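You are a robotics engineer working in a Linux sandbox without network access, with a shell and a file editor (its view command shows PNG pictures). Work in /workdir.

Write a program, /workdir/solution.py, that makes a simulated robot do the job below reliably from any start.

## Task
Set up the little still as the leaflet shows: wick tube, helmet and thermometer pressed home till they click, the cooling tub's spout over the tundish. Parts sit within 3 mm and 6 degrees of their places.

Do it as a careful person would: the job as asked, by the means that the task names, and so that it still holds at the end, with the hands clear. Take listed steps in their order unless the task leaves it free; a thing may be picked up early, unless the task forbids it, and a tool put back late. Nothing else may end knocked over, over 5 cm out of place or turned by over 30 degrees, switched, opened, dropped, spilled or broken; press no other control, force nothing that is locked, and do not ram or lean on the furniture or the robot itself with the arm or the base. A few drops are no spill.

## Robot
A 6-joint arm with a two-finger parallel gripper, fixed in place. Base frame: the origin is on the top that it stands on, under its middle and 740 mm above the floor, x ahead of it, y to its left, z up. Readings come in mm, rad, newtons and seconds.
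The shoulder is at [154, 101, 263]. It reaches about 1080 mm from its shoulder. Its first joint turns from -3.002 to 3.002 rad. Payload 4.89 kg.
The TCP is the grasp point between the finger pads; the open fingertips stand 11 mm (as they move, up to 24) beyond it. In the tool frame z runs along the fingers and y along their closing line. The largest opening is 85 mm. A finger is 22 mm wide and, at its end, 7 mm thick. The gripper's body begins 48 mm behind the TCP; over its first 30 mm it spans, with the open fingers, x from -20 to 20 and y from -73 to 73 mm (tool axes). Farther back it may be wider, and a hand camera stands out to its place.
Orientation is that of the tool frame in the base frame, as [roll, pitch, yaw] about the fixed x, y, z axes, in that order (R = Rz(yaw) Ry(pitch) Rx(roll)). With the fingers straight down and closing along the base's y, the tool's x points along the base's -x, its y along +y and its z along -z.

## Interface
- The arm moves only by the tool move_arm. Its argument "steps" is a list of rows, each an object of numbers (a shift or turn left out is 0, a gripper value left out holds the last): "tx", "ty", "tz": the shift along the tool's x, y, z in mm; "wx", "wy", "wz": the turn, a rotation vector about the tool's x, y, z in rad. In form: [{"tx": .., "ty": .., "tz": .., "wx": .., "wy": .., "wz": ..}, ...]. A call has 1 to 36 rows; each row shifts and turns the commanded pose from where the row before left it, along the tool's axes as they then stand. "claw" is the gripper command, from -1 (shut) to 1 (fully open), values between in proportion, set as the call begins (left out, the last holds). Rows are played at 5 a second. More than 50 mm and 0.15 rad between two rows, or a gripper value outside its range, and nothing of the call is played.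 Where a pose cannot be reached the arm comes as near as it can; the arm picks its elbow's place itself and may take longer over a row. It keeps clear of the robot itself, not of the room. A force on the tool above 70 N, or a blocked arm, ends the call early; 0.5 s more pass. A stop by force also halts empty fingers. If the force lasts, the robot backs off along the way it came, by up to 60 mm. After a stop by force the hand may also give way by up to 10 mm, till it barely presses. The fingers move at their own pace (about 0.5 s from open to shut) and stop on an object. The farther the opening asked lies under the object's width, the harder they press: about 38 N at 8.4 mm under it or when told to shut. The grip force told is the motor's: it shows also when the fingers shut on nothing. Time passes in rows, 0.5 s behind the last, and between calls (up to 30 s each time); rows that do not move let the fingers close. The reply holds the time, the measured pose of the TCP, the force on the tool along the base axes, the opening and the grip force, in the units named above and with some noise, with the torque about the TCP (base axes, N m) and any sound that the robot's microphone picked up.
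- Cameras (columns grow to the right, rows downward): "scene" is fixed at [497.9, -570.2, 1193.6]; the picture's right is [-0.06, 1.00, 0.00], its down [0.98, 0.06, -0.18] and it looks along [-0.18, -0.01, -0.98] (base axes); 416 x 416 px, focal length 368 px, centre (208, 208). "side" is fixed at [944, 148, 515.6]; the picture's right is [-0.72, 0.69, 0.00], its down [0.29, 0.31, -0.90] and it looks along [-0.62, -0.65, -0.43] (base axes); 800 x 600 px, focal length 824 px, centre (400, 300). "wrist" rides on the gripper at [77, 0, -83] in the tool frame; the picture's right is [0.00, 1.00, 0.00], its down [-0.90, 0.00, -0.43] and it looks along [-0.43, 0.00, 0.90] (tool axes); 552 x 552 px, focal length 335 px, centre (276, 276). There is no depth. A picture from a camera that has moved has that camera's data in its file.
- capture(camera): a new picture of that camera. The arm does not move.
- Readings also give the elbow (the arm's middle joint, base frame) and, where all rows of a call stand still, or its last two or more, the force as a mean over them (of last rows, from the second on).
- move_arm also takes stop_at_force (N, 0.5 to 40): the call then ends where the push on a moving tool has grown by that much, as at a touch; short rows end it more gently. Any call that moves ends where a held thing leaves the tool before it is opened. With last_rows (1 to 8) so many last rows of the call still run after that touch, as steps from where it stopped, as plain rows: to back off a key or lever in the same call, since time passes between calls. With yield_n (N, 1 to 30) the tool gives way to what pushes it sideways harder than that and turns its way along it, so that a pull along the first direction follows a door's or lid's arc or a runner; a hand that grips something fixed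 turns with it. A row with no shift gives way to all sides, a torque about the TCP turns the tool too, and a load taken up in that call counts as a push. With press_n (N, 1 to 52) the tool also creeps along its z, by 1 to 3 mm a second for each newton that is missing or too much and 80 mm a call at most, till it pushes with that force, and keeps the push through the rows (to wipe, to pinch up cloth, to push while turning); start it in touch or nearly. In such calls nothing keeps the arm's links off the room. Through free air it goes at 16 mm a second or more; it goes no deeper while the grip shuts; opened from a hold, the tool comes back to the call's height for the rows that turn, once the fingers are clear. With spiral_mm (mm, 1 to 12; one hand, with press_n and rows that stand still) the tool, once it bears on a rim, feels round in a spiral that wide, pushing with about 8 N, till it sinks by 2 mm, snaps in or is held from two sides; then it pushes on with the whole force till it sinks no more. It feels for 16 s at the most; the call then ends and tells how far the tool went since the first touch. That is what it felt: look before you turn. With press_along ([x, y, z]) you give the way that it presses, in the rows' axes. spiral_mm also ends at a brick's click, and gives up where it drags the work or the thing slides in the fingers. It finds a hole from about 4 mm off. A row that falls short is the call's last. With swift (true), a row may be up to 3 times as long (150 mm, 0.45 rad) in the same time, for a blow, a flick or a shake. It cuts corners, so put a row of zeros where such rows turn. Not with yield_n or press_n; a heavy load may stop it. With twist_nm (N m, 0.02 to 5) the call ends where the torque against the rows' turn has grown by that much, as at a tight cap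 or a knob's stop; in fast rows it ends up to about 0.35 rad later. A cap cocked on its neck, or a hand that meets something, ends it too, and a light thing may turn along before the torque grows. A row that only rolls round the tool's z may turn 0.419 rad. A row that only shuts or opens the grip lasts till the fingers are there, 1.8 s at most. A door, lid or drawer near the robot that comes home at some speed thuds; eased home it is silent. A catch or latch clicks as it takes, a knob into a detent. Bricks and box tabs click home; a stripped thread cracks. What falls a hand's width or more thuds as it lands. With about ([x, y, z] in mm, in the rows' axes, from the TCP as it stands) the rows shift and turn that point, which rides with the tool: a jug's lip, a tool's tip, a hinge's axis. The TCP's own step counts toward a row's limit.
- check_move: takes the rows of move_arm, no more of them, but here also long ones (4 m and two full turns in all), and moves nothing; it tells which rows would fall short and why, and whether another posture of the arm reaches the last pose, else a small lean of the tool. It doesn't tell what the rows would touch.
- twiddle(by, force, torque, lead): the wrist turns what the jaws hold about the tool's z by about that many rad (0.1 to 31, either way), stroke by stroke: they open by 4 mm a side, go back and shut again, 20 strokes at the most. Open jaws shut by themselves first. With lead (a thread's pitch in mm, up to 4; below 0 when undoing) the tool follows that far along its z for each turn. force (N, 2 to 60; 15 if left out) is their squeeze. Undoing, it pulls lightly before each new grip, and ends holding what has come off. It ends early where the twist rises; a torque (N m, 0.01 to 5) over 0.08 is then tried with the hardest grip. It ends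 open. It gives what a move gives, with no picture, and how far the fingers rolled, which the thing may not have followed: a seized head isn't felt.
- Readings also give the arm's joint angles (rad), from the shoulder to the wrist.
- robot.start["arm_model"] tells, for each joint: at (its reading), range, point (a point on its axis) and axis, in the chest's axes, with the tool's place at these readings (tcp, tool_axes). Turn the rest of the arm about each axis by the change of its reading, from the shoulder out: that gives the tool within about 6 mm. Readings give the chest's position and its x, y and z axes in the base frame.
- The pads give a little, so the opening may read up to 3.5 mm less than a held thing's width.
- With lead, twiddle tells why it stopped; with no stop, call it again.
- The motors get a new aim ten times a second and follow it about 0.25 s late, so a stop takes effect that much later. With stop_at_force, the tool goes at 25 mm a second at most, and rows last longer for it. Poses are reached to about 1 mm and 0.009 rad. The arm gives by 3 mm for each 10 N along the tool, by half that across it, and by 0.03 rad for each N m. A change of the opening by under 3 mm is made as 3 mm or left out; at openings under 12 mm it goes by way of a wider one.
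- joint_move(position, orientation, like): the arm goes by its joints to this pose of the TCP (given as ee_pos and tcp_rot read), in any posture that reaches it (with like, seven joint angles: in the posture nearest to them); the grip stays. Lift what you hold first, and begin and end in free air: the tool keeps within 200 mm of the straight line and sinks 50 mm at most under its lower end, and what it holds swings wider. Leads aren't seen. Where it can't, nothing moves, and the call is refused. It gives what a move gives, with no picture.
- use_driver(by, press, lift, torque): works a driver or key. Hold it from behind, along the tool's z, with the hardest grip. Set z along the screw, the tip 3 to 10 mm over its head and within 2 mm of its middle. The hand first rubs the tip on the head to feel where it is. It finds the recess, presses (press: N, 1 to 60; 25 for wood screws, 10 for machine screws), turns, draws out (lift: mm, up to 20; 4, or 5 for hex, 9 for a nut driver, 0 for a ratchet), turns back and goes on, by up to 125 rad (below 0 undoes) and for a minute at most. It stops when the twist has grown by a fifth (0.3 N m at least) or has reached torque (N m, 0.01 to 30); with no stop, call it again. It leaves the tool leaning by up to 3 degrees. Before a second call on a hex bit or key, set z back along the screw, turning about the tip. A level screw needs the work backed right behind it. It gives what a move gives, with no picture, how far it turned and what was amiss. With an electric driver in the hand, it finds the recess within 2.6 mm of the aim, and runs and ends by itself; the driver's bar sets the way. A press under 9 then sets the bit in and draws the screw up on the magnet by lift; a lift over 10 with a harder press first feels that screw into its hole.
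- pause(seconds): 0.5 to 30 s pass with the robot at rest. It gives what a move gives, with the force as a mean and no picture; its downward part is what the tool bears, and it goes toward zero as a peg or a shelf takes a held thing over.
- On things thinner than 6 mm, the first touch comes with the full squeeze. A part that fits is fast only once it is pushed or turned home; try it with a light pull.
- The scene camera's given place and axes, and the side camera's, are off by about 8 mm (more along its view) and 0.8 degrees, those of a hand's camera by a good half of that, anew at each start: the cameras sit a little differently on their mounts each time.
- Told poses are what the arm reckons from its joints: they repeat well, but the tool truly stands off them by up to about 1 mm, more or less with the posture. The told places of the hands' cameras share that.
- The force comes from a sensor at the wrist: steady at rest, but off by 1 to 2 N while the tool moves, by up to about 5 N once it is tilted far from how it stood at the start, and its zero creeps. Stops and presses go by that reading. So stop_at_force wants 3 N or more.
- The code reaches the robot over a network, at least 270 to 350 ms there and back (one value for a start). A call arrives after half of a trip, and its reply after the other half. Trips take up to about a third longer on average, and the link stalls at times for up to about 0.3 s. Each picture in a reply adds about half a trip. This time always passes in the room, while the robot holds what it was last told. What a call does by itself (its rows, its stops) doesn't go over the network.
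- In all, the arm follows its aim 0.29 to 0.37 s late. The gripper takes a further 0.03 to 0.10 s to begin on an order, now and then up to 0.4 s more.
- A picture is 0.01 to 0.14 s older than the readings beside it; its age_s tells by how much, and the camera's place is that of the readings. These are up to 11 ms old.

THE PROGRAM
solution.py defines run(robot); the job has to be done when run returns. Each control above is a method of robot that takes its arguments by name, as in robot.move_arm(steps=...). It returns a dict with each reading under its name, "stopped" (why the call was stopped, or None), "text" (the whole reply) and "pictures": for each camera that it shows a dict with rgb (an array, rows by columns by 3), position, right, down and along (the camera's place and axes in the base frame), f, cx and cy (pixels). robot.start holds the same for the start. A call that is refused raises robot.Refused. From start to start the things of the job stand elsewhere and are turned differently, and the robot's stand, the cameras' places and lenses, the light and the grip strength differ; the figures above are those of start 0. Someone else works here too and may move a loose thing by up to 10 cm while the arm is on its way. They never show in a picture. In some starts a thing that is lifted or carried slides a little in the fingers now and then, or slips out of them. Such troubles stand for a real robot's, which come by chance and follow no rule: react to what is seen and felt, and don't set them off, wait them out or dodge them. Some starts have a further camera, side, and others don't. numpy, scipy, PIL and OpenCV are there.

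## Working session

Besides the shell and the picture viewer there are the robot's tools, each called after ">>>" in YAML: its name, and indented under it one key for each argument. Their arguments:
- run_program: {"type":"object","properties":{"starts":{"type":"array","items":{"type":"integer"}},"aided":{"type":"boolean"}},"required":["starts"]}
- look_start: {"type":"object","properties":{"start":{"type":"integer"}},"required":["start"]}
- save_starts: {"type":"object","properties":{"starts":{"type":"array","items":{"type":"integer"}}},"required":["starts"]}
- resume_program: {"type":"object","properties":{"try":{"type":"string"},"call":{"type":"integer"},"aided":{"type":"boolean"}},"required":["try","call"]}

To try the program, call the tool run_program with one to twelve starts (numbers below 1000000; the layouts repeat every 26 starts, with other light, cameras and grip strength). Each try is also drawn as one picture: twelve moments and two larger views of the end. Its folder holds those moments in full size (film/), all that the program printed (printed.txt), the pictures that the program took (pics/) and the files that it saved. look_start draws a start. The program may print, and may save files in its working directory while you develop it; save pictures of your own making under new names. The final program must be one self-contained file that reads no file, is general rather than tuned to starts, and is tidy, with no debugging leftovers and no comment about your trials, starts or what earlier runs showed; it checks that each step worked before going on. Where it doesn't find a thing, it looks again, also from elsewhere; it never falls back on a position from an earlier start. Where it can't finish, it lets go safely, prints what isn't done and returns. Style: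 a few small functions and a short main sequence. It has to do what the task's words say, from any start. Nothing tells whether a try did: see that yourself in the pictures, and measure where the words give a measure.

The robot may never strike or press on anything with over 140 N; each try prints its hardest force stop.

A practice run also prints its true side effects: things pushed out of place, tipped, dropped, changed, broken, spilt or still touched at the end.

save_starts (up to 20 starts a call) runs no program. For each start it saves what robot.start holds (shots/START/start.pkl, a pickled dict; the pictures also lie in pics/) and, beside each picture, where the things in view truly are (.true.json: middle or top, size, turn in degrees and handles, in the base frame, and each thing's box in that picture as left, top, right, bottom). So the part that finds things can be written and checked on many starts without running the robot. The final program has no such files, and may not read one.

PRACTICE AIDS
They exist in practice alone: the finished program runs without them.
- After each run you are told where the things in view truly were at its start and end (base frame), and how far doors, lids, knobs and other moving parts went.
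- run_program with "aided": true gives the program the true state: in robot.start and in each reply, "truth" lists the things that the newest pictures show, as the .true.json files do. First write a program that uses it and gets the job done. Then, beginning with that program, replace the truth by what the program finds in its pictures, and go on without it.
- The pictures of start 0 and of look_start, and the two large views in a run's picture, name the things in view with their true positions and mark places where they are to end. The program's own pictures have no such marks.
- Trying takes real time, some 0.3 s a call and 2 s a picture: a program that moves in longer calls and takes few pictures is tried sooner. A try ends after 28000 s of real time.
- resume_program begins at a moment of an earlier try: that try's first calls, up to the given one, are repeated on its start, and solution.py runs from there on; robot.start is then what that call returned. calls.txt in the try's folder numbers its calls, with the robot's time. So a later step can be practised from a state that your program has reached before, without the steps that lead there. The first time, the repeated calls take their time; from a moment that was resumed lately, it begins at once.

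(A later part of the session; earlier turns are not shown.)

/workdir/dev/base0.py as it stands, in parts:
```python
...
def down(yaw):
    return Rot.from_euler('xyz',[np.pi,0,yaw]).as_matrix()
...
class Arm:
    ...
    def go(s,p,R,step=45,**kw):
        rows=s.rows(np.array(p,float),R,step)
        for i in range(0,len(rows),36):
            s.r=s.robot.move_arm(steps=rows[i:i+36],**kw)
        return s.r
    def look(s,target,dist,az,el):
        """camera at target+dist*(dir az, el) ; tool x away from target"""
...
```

View /workdir/view/b1.png

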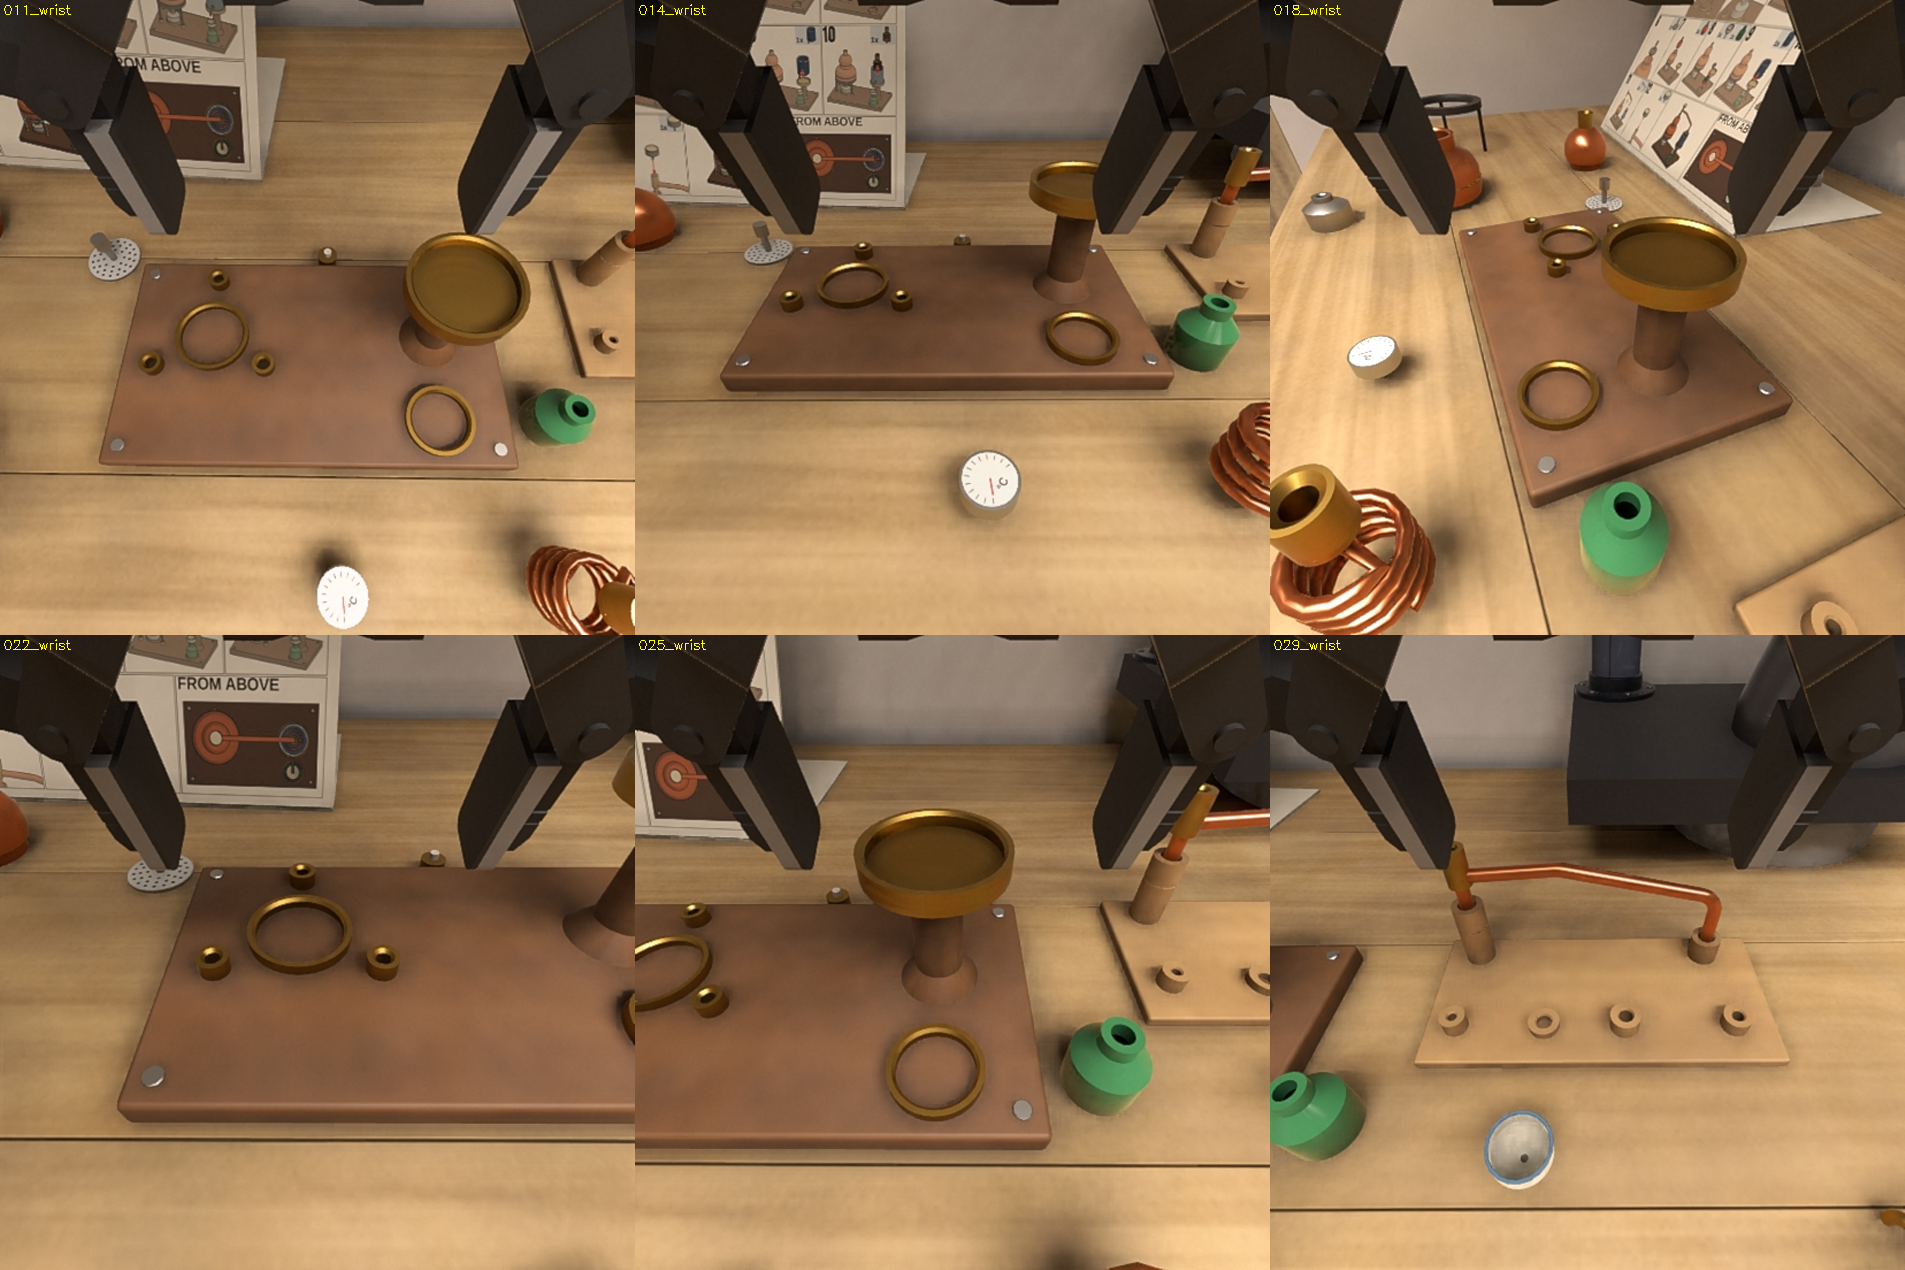

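View /workdir/view/parts.png

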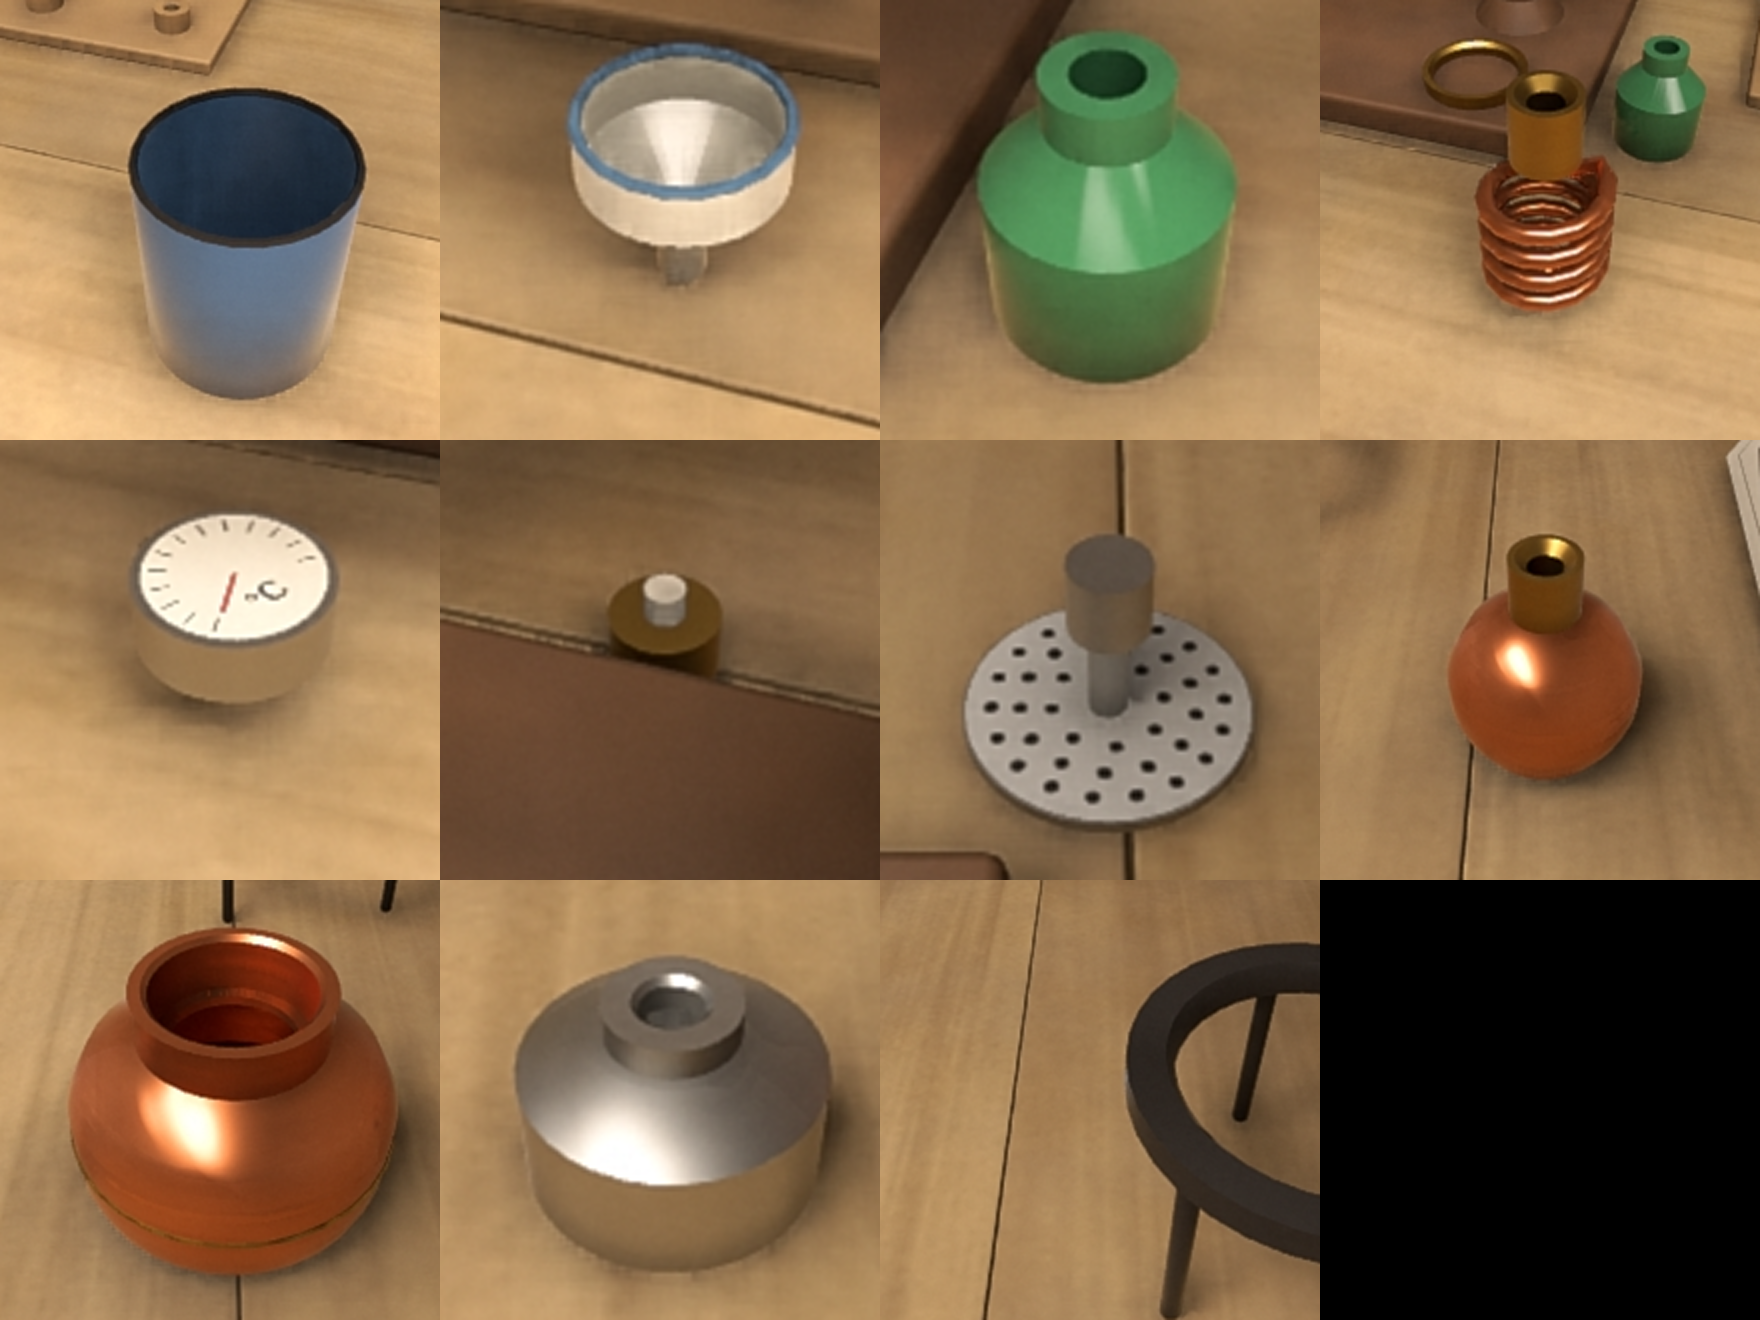

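```bash
cd /workdir; python3 - <<'E'
import pickle,numpy as np
for s in range(40):
    d=pickle.load(open(f'shots/{s}/start.pkl','rb'))
    p=d['pictures']['side']
    q=p['position']+p['along']*200
    m=d['arm_model']
    print(s,p['position'].round(),p['along'].round(2),p['f'],'reach',np.hypot(q[0]-60,q[1]).round(),q[2].round(), d['joint angles'], m['point'][0][0])
E
```

```text
0 [944. 148. 516.] [-0.62 -0.65 -0.43] 824.2 reach 759.0 430.0 [-0.749, 0.115, 0.0, 1.611, 1.726, 1.571, -0.747] 60.0
1 [1105.  620.  471.] [-0.51 -0.82 -0.25] 824.2 reach 1047.0 421.0 [-1.255, -0.185, 0.0, 1.902, 1.716, 1.571, -1.253] 60.0
2 [851. 309. 559.] [-0.48 -0.73 -0.48] 684.5 reach 714.0 463.0 [-0.899, 0.148, 0.0, 1.623, 1.772, 1.571, -0.895] 60.0
3 [859. 287. 482.] [-0.44 -0.81 -0.38] 752.5 reach 721.0 406.0 [-1.56, -0.005, 0.0, 1.927, 1.922, 1.571, -1.559] 60.0
4 [1018.  357.  413.] [-0.57 -0.78 -0.27] 812.8 reach 868.0 360.0 [-1.656, 0.061, 0.0, 1.785, 1.848, 1.571, -1.655] 60.0
5 [868. 368. 428.] [-0.46 -0.83 -0.31] 806.5 reach 744.0 366.0 [-1.752, 0.106, 0.0, 1.658, 1.765, 1.571, -1.752] 60.0
6 [823. 360. 403.] [-0.45 -0.85 -0.28] 824.2 reach 699.0 346.0 [-1.21, -0.141, 0.0, 1.887, 1.745, 1.571, -1.21] 60.0
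7 [965. 516. 737.] [-0.42 -0.78 -0.47] 824.2 reach 897.0 643.0 [-1.6, -0.072, 0.0, 1.951, 1.88, 1.571, -1.599] 60.0
8 [945. 734. 568.] [-0.42 -0.84 -0.34] 824.2 reach 980.0 500.0 [-0.946, 0.251, 0.0, 1.672, 1.925, 1.571, -0.944] 60.0
9 [974. 222. 603.] [-0.53 -0.69 -0.5 ] 743.6 reach 812.0 503.0 [-1.145, 0.162, 0.0, 1.566, 1.726, 1.571, -1.145] 60.0
10 [657. 366. 410.] [-0.33 -0.87 -0.37] 736.2 reach 566.0 336.0 [-0.918, -0.318, 0.0, 2.019, 1.702, 1.571, -0.918] 60.0
11 [998. 218. 571.] [-0.64 -0.62 -0.45] 743.2 reach 816.0 480.0 [-1.862, -0.077, 0.0, 1.869, 1.794, 1.571, -1.861] 60.0
12 [860. 269. 341.] [-0.58 -0.79 -0.21] 824.2 reach 694.0 298.0 [-1.637, -0.138, 0.0, 2.091, 1.951, 1.571, -1.635] 60.0
13 [930.  52. 539.] [-0.65 -0.65 -0.38] 692.5 reach 743.0 463.0 [-1.573, -0.04, 0.0, 1.876, 1.834, 1.569, -1.569] 60.0
14 [702. 454. 433.] [-0.31 -0.88 -0.36] 696.7 reach 643.0 361.0 [-0.623, 0.208, 0.0, 1.745, 1.951, 1.571, -0.621] 60.0
15 [1089.   41.  562.] [-0.7  -0.58 -0.42] 718.0 reach 893.0 478.0 [-1.801, 0.223, 0.0, 1.499, 1.723, 1.571, -1.801] 60.0
16 [840. 226. 445.] [-0.56 -0.76 -0.32] 824.2 reach 672.0 380.0 [-1.827, 0.229, 0.0, 1.627, 1.855, 1.571, -1.826] 60.0
17 [888. 399. 439.] [-0.52 -0.79 -0.33] 778.8 reach 763.0 374.0 [-0.681, 0.157, 0.0, 1.609, 1.766, 1.571, -0.679] 60.0
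18 [797. 340. 389.] [-0.44 -0.85 -0.29] 780.3 reach 672.0 332.0 [-1.321, 0.012, 0.0, 1.742, 1.754, 1.571, -1.319] 60.0
19 [-371. -158.  369.] [ 0.49  0.84 -0.25] 782.9 reach 334.0 318.0 [0.492, 0.068, 0.0, 1.695, 1.761, 1.571, 0.492] 60.0
20 [1157.   95.  448.] [-0.75 -0.59 -0.3 ] 721.4 reach 948.0 388.0 [-1.747, 0.262, 0.0, 1.422, 1.684, 1.571, -1.745] 60.0
21 [1096.  234.  443.] [-0.73 -0.61 -0.31] 739.8 reach 897.0 381.0 [-1.197, 0.145, 0.0, 1.632, 1.777, 1.571, -1.196] 60.0
22 [997. 280. 511.] [-0.64 -0.68 -0.36] 764.5 reach 822.0 439.0 [-1.868, 0.073, 0.0, 1.908, 1.981, 1.571, -1.868] 60.0
23 [576. 361. 569.] [-0.16 -0.85 -0.49] 731.8 reach 520.0 470.0 [-0.613, 0.164, 0.0, 1.639, 1.803, 1.571, -0.611] 60.0
24 [1064.  513.  406.] [-0.55 -0.81 -0.2 ] 824.2 reach 961.0 366.0 [-1.456, 0.197, 0.0, 1.71, 1.909, 1.571, -1.454] 60.0
25 [949. 132. 527.] [-0.61 -0.67 -0.41] 696.3 reach 766.0 445.0 [-1.372, -0.133, 0.0, 2.051, 1.918, 1.571, -1.372] 60.0
26 [1120.  375.  743.] [-0.59 -0.66 -0.46] 824.2 reach 973.0 651.0 [-1.51, -0.155, 0.0, 1.972, 1.817, 1.571, -1.51] 60.0
27 [991. 238. 536.] [-0.56 -0.71 -0.43] 732.2 reach 825.0 450.0 [-1.637, 0.218, 0.0, 1.672, 1.888, 1.571, -1.635] 60.0
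28 [926. 270. 543.] [-0.57 -0.69 -0.45] 713.0 reach 765.0 452.0 [-1.011, 0.161, 0.0, 1.587, 1.747, 1.571, -1.007] 60.0
29 [995. 154. 585.] [-0.55 -0.67 -0.5 ] 734.9 reach 825.0 486.0 [-0.824, 0.157, 0.0, 1.604, 1.761, 1.571, -0.822] 60.0
30 [878. 393. 558.] [-0.42 -0.79 -0.45] 824.2 reach 771.0 468.0 [-1.107, -0.115, 0.0, 1.826, 1.712, 1.571, -1.107] 60.0
31 [920. 327. 466.] [-0.51 -0.79 -0.35] 795.9 reach 777.0 397.0 [-1.237, -0.117, 0.0, 2.084, 1.965, 1.573, -1.237] 60.0
32 [912. 294. 444.] [-0.53 -0.78 -0.33] 771.9 reach 759.0 379.0 [-1.775, 0.248, 0.0, 1.571, 1.819, 1.571, -1.773] 60.0
33 [1060.  412.  422.] [-0.58 -0.78 -0.23] 815.2 reach 919.0 375.0 [0.033, 0.236, 0.0, 1.665, 1.901, 1.571, 0.035] 60.0
34 [789. 399. 570.] [-0.4  -0.78 -0.48] 715.2 reach 693.0 474.0 [-1.414, 0.01, 0.0, 1.759, 1.77, 1.571, -1.412] 60.0
35 [1287.  742.  608.] [-0.55 -0.78 -0.3 ] 824.2 reach 1261.0 549.0 [0.133, 0.265, 0.0, 1.625, 1.892, 1.571, 0.133] 60.0
36 [623. 364. 464.] [-0.28 -0.87 -0.41] 651.8 reach 542.0 382.0 [-0.569, 0.211, 0.0, 1.712, 1.923, 1.571, -0.569] 60.0
37 [1009.  323.  380.] [-0.65 -0.72 -0.23] 761.2 reach 838.0 333.0 [-0.581, 0.155, 0.0, 1.792, 1.948, 1.571, -0.581] 60.0
38 [595. 322. 523.] [-0.2  -0.87 -0.45] 725.9 reach 516.0 434.0 [-1.773, -0.112, 0.0, 1.897, 1.787, 1.573, -1.773] 60.0
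39 [828. 196. 351.] [-0.57 -0.8  -0.17] 717.4 reach 655.0 317.0 [-1.333, -0.072, 0.0, 1.869, 1.798, 1.571, -1.333] 60.0
```

```bash
cd /workdir; python3 -c "
import json,numpy as np
for t in json.load(open('shots/12/pics/000_scene.true.json'))['things']: print(t['name'],t['centre'],t['yaw'],np.hypot(t['centre'][0]-60,t['centre'][1]).round())"
cat dev/base0.py > solution.py; cat >> solution.py <<'E'
def run(robot):
    a=Arm(robot); log=[]
    def pr(tag):
        r=a.r; print(tag,r['time'],r['ee_pos'],r['tcp_rot'],r['wrist_force'],r['gripper_width'],r['grip_force'],r['stopped'])
    def shot(tag,cam='wrist'):
        a.r=robot.pause(seconds=0.5)
        p=robot.capture(camera=cam)['pictures'][cam]; log.append((tag,cam,p,{k:v for k,v in a.r.items() if k not in('pictures',)}))
    def claw(w):
        a.r=robot.move_arm(steps=[{'claw':w/42.5-1}])
    def truth():
        return {t['name'].split()[-1]:t for t in robot.capture(camera='scene')['truth']}
    S=robot.start['pictures']['side']
    R=down(np.pi/2)
    try:
        a.go([480,-600,250],R); pr('go')
        a.go([480,-600,40],R); pr('go')
        for i in range(2): a.r=robot.move_arm(steps=[{'tx':0}]); pr('zero')
        for w in (85,70,50,30,0):
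            claw(w); pr('claw')
            a.r=robot.move_arm(steps=[{'tz':1}]*36,stop_at_force=4); pr('touch')
            if w==85: print(a.r['text'])
            a.r=robot.move_arm(steps=[{'tx':0}]); pr('zero')
            a.r=robot.move_arm(steps=[{'tz':-20}]); pr('up20')
        G=dict(burner=(25,60),tube=(27,35),boiler=(80,75),sieve=(42,30),helmet=(76,40),flask=(30,55),tundish=(40,50),tub=(65,80),worm=(88,45),thermometer=(33,50),trivet=(80,30),pipe=(92,30))
        for n,(z,w) in G.items():
            a.go([500,0,250],R)
            t=truth()[n]; c=np.array([*t['centre'][:2],z])
            if n=='trivet':
                c[1]+=45; Rg=down(np.pi)
            elif n=='pipe': Rg=down(np.radians(t['yaw']))
            else: Rg=R
            claw(w); a.go([c[0],c[1],300],Rg); a.go(c+[0,0,60],Rg); shot(n+'_pre'); a.go(c,Rg,step=15); pr(n)
            claw(0); pr(' shut'); shot(n+'_grip'); a.go([c[0],c[1],300],Rg); shot(n+'_held'); pr(' held')
            az=np.arctan2(S['along'][1],S['along'][0])
            d=170 if z<50 else 260
            for tilt,dy in ((0,0),(0,-1.57),(0.6,0),(-0.6,0)):
                el=np.arcsin(-S['along'][2])
                Rs=Rot.from_rotvec(-S['right']*(el+tilt)).as_matrix()@down(az+dy)
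                if dy==0 and tilt==0: a.go([600,0,320],down(np.pi))
                a.go(S['position']+S['along']*d-Rs[:,2]*z/2,Rs); shot(n+'_show','side')
            a.go([600,0,320],down(np.pi))
            a.go([c[0],c[1],300],Rg); a.go(c+[0,0,10],Rg); a.go(c,Rg,step=3); claw(w); a.go([c[0],c[1],300],Rg)
    finally:
        pickle.dump(log,open('log.pkl','wb'))
E
```

```text
spirit burner [338.0, -748.0, 16.0] -44.0 798.0
iron trivet [252.0, -856.0, 35.0] -80.0 877.0
copper boiler [461.0, -668.0, 36.0] -118.0 779.0
mash sieve [158.0, -444.0, 16.0] -18.0 455.0
sample flask [479.0, -409.0, 22.0] -160.0 586.0
enamel tundish [170.0, -325.0, 16.0] 64.0 343.0
cooling tub [425.0, -167.0, 34.0] -55.0 401.0
copper worm [391.0, -322.0, 42.0] -75.0 462.0
swan neck pipe [230.0, -201.0, 53.0] 90.0 263.0
brass wick tube [145.0, -385.0, 10.0] -8.0 394.0
copper helmet [399.0, -837.0, 35.0] -84.0 903.0
still thermometer [479.0, -272.0, 12.0] 162.0 500.0
leaflet [59.0, -749.0, 133.0] 94.0 749.0
```

>>> run_program:
  starts: [12]
  aided: true

```text
start 12: the program crashed; ended at 8 s after 5 calls; force stops 0; side effects: none; picture: runs/006_start12/film.png
truly, at the start (base frame, mm): spirit burner middle [338.0, -748.0, 16.0], turned -44.0 degrees; iron trivet middle [252.0, -856.0, 35.0], turned -80.0 degrees; copper boiler middle [461.0, -668.0, 36.0], turned -118.0 degrees; mash sieve middle [158.0, -444.0, 16.0], turned -18.0 degrees; sample flask middle [479.0, -409.0, 22.0], turned -160.0 degrees; enamel tundish middle [170.0, -325.0, 16.0], turned 64.0 degrees; cooling tub middle [425.0, -167.0, 34.0], turned -55.0 degrees; copper worm middle [391.0, -322.0, 42.0], turned -75.0 degrees; swan neck pipe middle [230.0, -201.0, 53.0], turned 90.0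 degrees; brass wick tube middle [145.0, -385.0, 10.0], turned -8.0 degrees; copper helmet middle [399.0, -837.0, 35.0], turned -84.0 degrees; still thermometer middle [479.0, -272.0, 12.0], turned 162.0 degrees; leaflet middle [59.0, -749.0, 133.0], turned 94.0 degrees
truly, at the end (base frame, mm): spirit burner middle [338.0, -748.0, 16.0], turned -44.0 degrees; iron trivet middle [252.0, -856.0, 35.0], turned -80.0 degrees; copper boiler middle [461.0, -668.0, 36.0], turned -118.0 degrees; mash sieve middle [158.0, -444.0, 16.0], turned -18.0 degrees; sample flask middle [479.0, -409.0, 22.0], turned -160.0 degrees; enamel tundish middle [170.0, -325.0, 16.0], turned 64.0 degrees; cooling tub middle [425.0, -167.0, 34.0], turned -55.0 degrees; copper worm middle [391.0, -322.0, 42.0], turned -75.0 degrees; swan neck pipe middle [230.0, -201.0, 53.0], turned 90.0 degrees; brass wick tube middle [145.0, -385.0, 10.0], turned -8.0 degrees; copper helmet middle [399.0, -837.0, 35.0], turned -84.0 degrees; still thermometer middle [479.0, -272.0, 12.0], turned 162.0 degrees; leaflet middle [59.0, -749.0, 133.0], turned 94.0 degrees
go 3.3 [480.0, -600.5, 249.5] [-3.135, -0.004, 1.571] [-0.9, -0.4, 0.0] 85.1 0.1 None
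go 5.4 [481.6, -600.3, 40.7] [3.138, 0.004, 1.571] [-0.4, -0.3, -0.4] 85.1 0.0 None
zero 6.7 [481.6, -600.5, 40.6] [3.138, 0.004, 1.571] [-0.7, -0.4, -0.2] 85.1 0.1 None
zero 8.0 [481.6, -600.5, 40.6] [3.138, 0.004, 1.571] [-0.7, -0.6, 0.0] 85.1 0.1 None
Traceback (most recent call last):
  File "solution.py", line 54, in run
    claw(w); pr('claw')
    ~~~~^^^
  File "solution.py", line 44, in claw
    a.r=robot.move_arm(steps=[{'claw':w/42.5-1}])
        ~~~~~~~~~~~~~~^^^^^^^^^^^^^^^^^^^^^^^^^^^
Refused: a row must be an object with the names that the interface gives
```

```bash
cd /workdir; sed -i "s/steps=\[{'claw':w\/42.5-1}\]/steps=[{'tx':0}],claw=w\/42.5-1/; s/480,-600/490,-540/g" solution.py; grep -n "claw=" solution.py
```

```text
44:        a.r=robot.move_arm(steps=[{'tx':0}],claw=w/42.5-1)
```

>>> run_program:
  starts: [12]
  aided: true

```text
start 12: the program ran to its end; ended at 797 s after 420 calls; force stops 0; side effects: lt neck on the floor; picture: runs/007_start12/film.png
truly, at the start (base frame, mm): spirit burner middle [338.0, -748.0, 16.0], turned -44.0 degrees; iron trivet middle [252.0, -856.0, 35.0], turned -80.0 degrees; copper boiler middle [461.0, -668.0, 36.0], turned -118.0 degrees; mash sieve middle [158.0, -444.0, 16.0], turned -18.0 degrees; sample flask middle [479.0, -409.0, 22.0], turned -160.0 degrees; enamel tundish middle [170.0, -325.0, 16.0], turned 64.0 degrees; cooling tub middle [425.0, -167.0, 34.0], turned -55.0 degrees; copper worm middle [391.0, -322.0, 42.0], turned -75.0 degrees; swan neck pipe middle [230.0, -201.0, 53.0], turned 90.0 degrees; brass wick tube middle [145.0, -385.0, 10.0], turned -8.0 degrees; copper helmet middle [399.0, -837.0, 35.0], turned -84.0 degrees; still thermometer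 middle [479.0, -272.0, 12.0], turned 162.0 degrees; leaflet middle [59.0, -749.0, 133.0], turned 94.0 degrees
truly, at the end (base frame, mm): spirit burner middle [338.0, -748.0, 16.0], turned -36.0 degrees; iron trivet middle [252.0, -854.0, 35.0], turned -80.0 degrees; copper boiler middle [461.0, -668.0, 36.0], turned -110.0 degrees; mash sieve middle [159.0, -445.0, 16.0], turned -15.0 degrees; sample flask middle [479.0, -410.0, 22.0], turned -160.0 degrees; enamel tundish middle [170.0, -325.0, 16.0], turned 64.0 degrees; cooling tub middle [437.0, -171.0, 34.0], turned -80.0 degrees; copper worm middle [391.0, -322.0, 42.0], turned -77.0 degrees; swan neck pipe middle [681.0, 180.0, -734.0], turned -46.0 degrees; brass wick tube middle [145.0, -385.0, 10.0], turned -15.0 degrees; copper helmet middle [399.0, -838.0, 35.0], turned -89.0 degrees; still thermometer middle [479.0, -272.0, 12.0], turned 162.0 degrees
one
 held 204.6 [460.7, -667.9, 299.3] [3.142, 0.002, 1.569] [-1.0, -0.5, -3.2] 56.1 45.4 None
sieve 260.5 [157.9, -444.1, 41.7] [-3.138, 0.003, 1.569] [0.1, 0.6, -0.4] 29.9 0.0 None
 shut 262.0 [157.9, -444.0, 41.6] [-3.138, 0.003, 1.569] [0.0, 0.6, 0.0] 11.7 46.2 None
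 held 267.5 [157.9, -444.7, 299.8] [3.136, 0.002, 1.569] [0.2, -0.2, -0.5] 11.7 45.9 None
helmet 325.6 [399.3, -836.8, 75.8] [-3.138, 0.002, 1.574] [-0.2, -0.5, 0.5] 40.5 0.1 None
 shut 327.5 [399.2, -836.8, 75.9] [-3.138, 0.002, 1.574] [-1.2, 0.6, 1.1] 20.0 45.8 None
 held 332.6 [398.5, -835.7, 223.8] [-3.138, 0.004, 1.574] [-0.4, -0.1, -1.9] 19.6 45.6 None
flask 389.3 [479.3, -409.2, 30.1] [3.14, 0.0, 1.571] [-0.6, 0.2, -0.2] 54.8 0.1 None
 shut 391.5 [479.3, -409.1, 30.3] [3.14, 0.0, 1.571] [-0.5, -0.5, 0.3] 36.1 46.1 None
 held 397.0 [479.1, -407.7, 300.1] [-3.136, 0.005, 1.571] [-0.6, 0.2, -0.8] 36.1 45.9 None
tundish 450.2 [170.1, -325.2, 39.5] [-3.14, 0.002, 1.572] [-1.5, -0.8, 0.7] 50.4 0.1 None
 shut 451.6 [170.2, -325.0, 39.5] [-3.14, 0.002, 1.572] [-0.1, -0.7, 0.0] 29.7 45.6 None
 held 457.2 [169.3, -325.5, 300.0] [-3.14, 0.002, 1.572] [-0.7, -0.1, -1.1] 29.7 45.5 None
tub 509.0 [425.5, -167.3, 67.2] [3.132, 0.0, 1.569] [2.0, -1.4, 5.2] 82.1 2.0 None
 shut 511.2 [424.4, -167.2, 64.7] [-3.14, 0.002, 1.569] [0.2, 0.2, -1.0] 5.3 44.0 None
 held 516.8 [424.1, -167.7, 300.2] [-3.14, 0.002, 1.569] [-0.9, -0.4, -2.7] 5.3 44.4 None
worm 567.5 [390.8, -322.3, 88.2] [-3.138, 0.003, 1.571] [-0.6, 0.4, 0.1] 45.1 0.1 None
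 shut 569.6 [390.7, -322.1, 88.4] [-3.138, 0.0, 1.571] [-1.1, -0.8, -0.4] 20.5 45.8 None
 held 574.9 [390.4, -322.1, 299.7] [-3.138, -0.002, 1.571] [-0.7, 0.0, -1.9] 20.5 45.7 None
thermometer 625.5 [478.9, -272.1, 32.7] [3.141, 0.002, 1.576] [-0.2, -0.4, -0.9] 50.4 0.0 None
 shut 627.1 [479.1, -271.9, 32.9] [3.141, 0.002, 1.576] [-0.5, -0.3, -0.3] 27.5 46.4 None
 held 632.6 [479.9, -271.5, 299.8] [3.141, 0.002, 1.576] [-0.2, -0.3, -0.8] 27.5 46.1 None
trivet 685.8 [251.9, -810.8, 80.5] [-3.14, 0.0, -3.14] [-0.7, 0.1, 0.1] 29.9 0.0 None
 shut 687.3 [251.9, -810.9, 80.7] [-3.14, 0.002, -3.141] [-1.2, 0.0, 0.3] 12.8 45.8 None
 held 692.7 [253.2, -810.7, 299.5] [3.14, 0.0, -3.14] [-0.6, -0.6, -2.8] 12.8 45.8 None
pipe 752.1 [229.8, -201.6, 103.1] [-3.14, 0.002, 1.571] [-1.3, -0.5, -0.6] 29.9 0.0 None
 shut 753.6 [229.8, -201.3, 103.2] [-3.14, 0.002, 1.571] [-0.2, -0.3, -0.7] 8.8 45.9 None
 held 758.9 [229.9, -200.7, 300.5] [-3.14, -0.002, 1.571] [-0.7, 0.4, -1.4] 8.8 45.8 None
```

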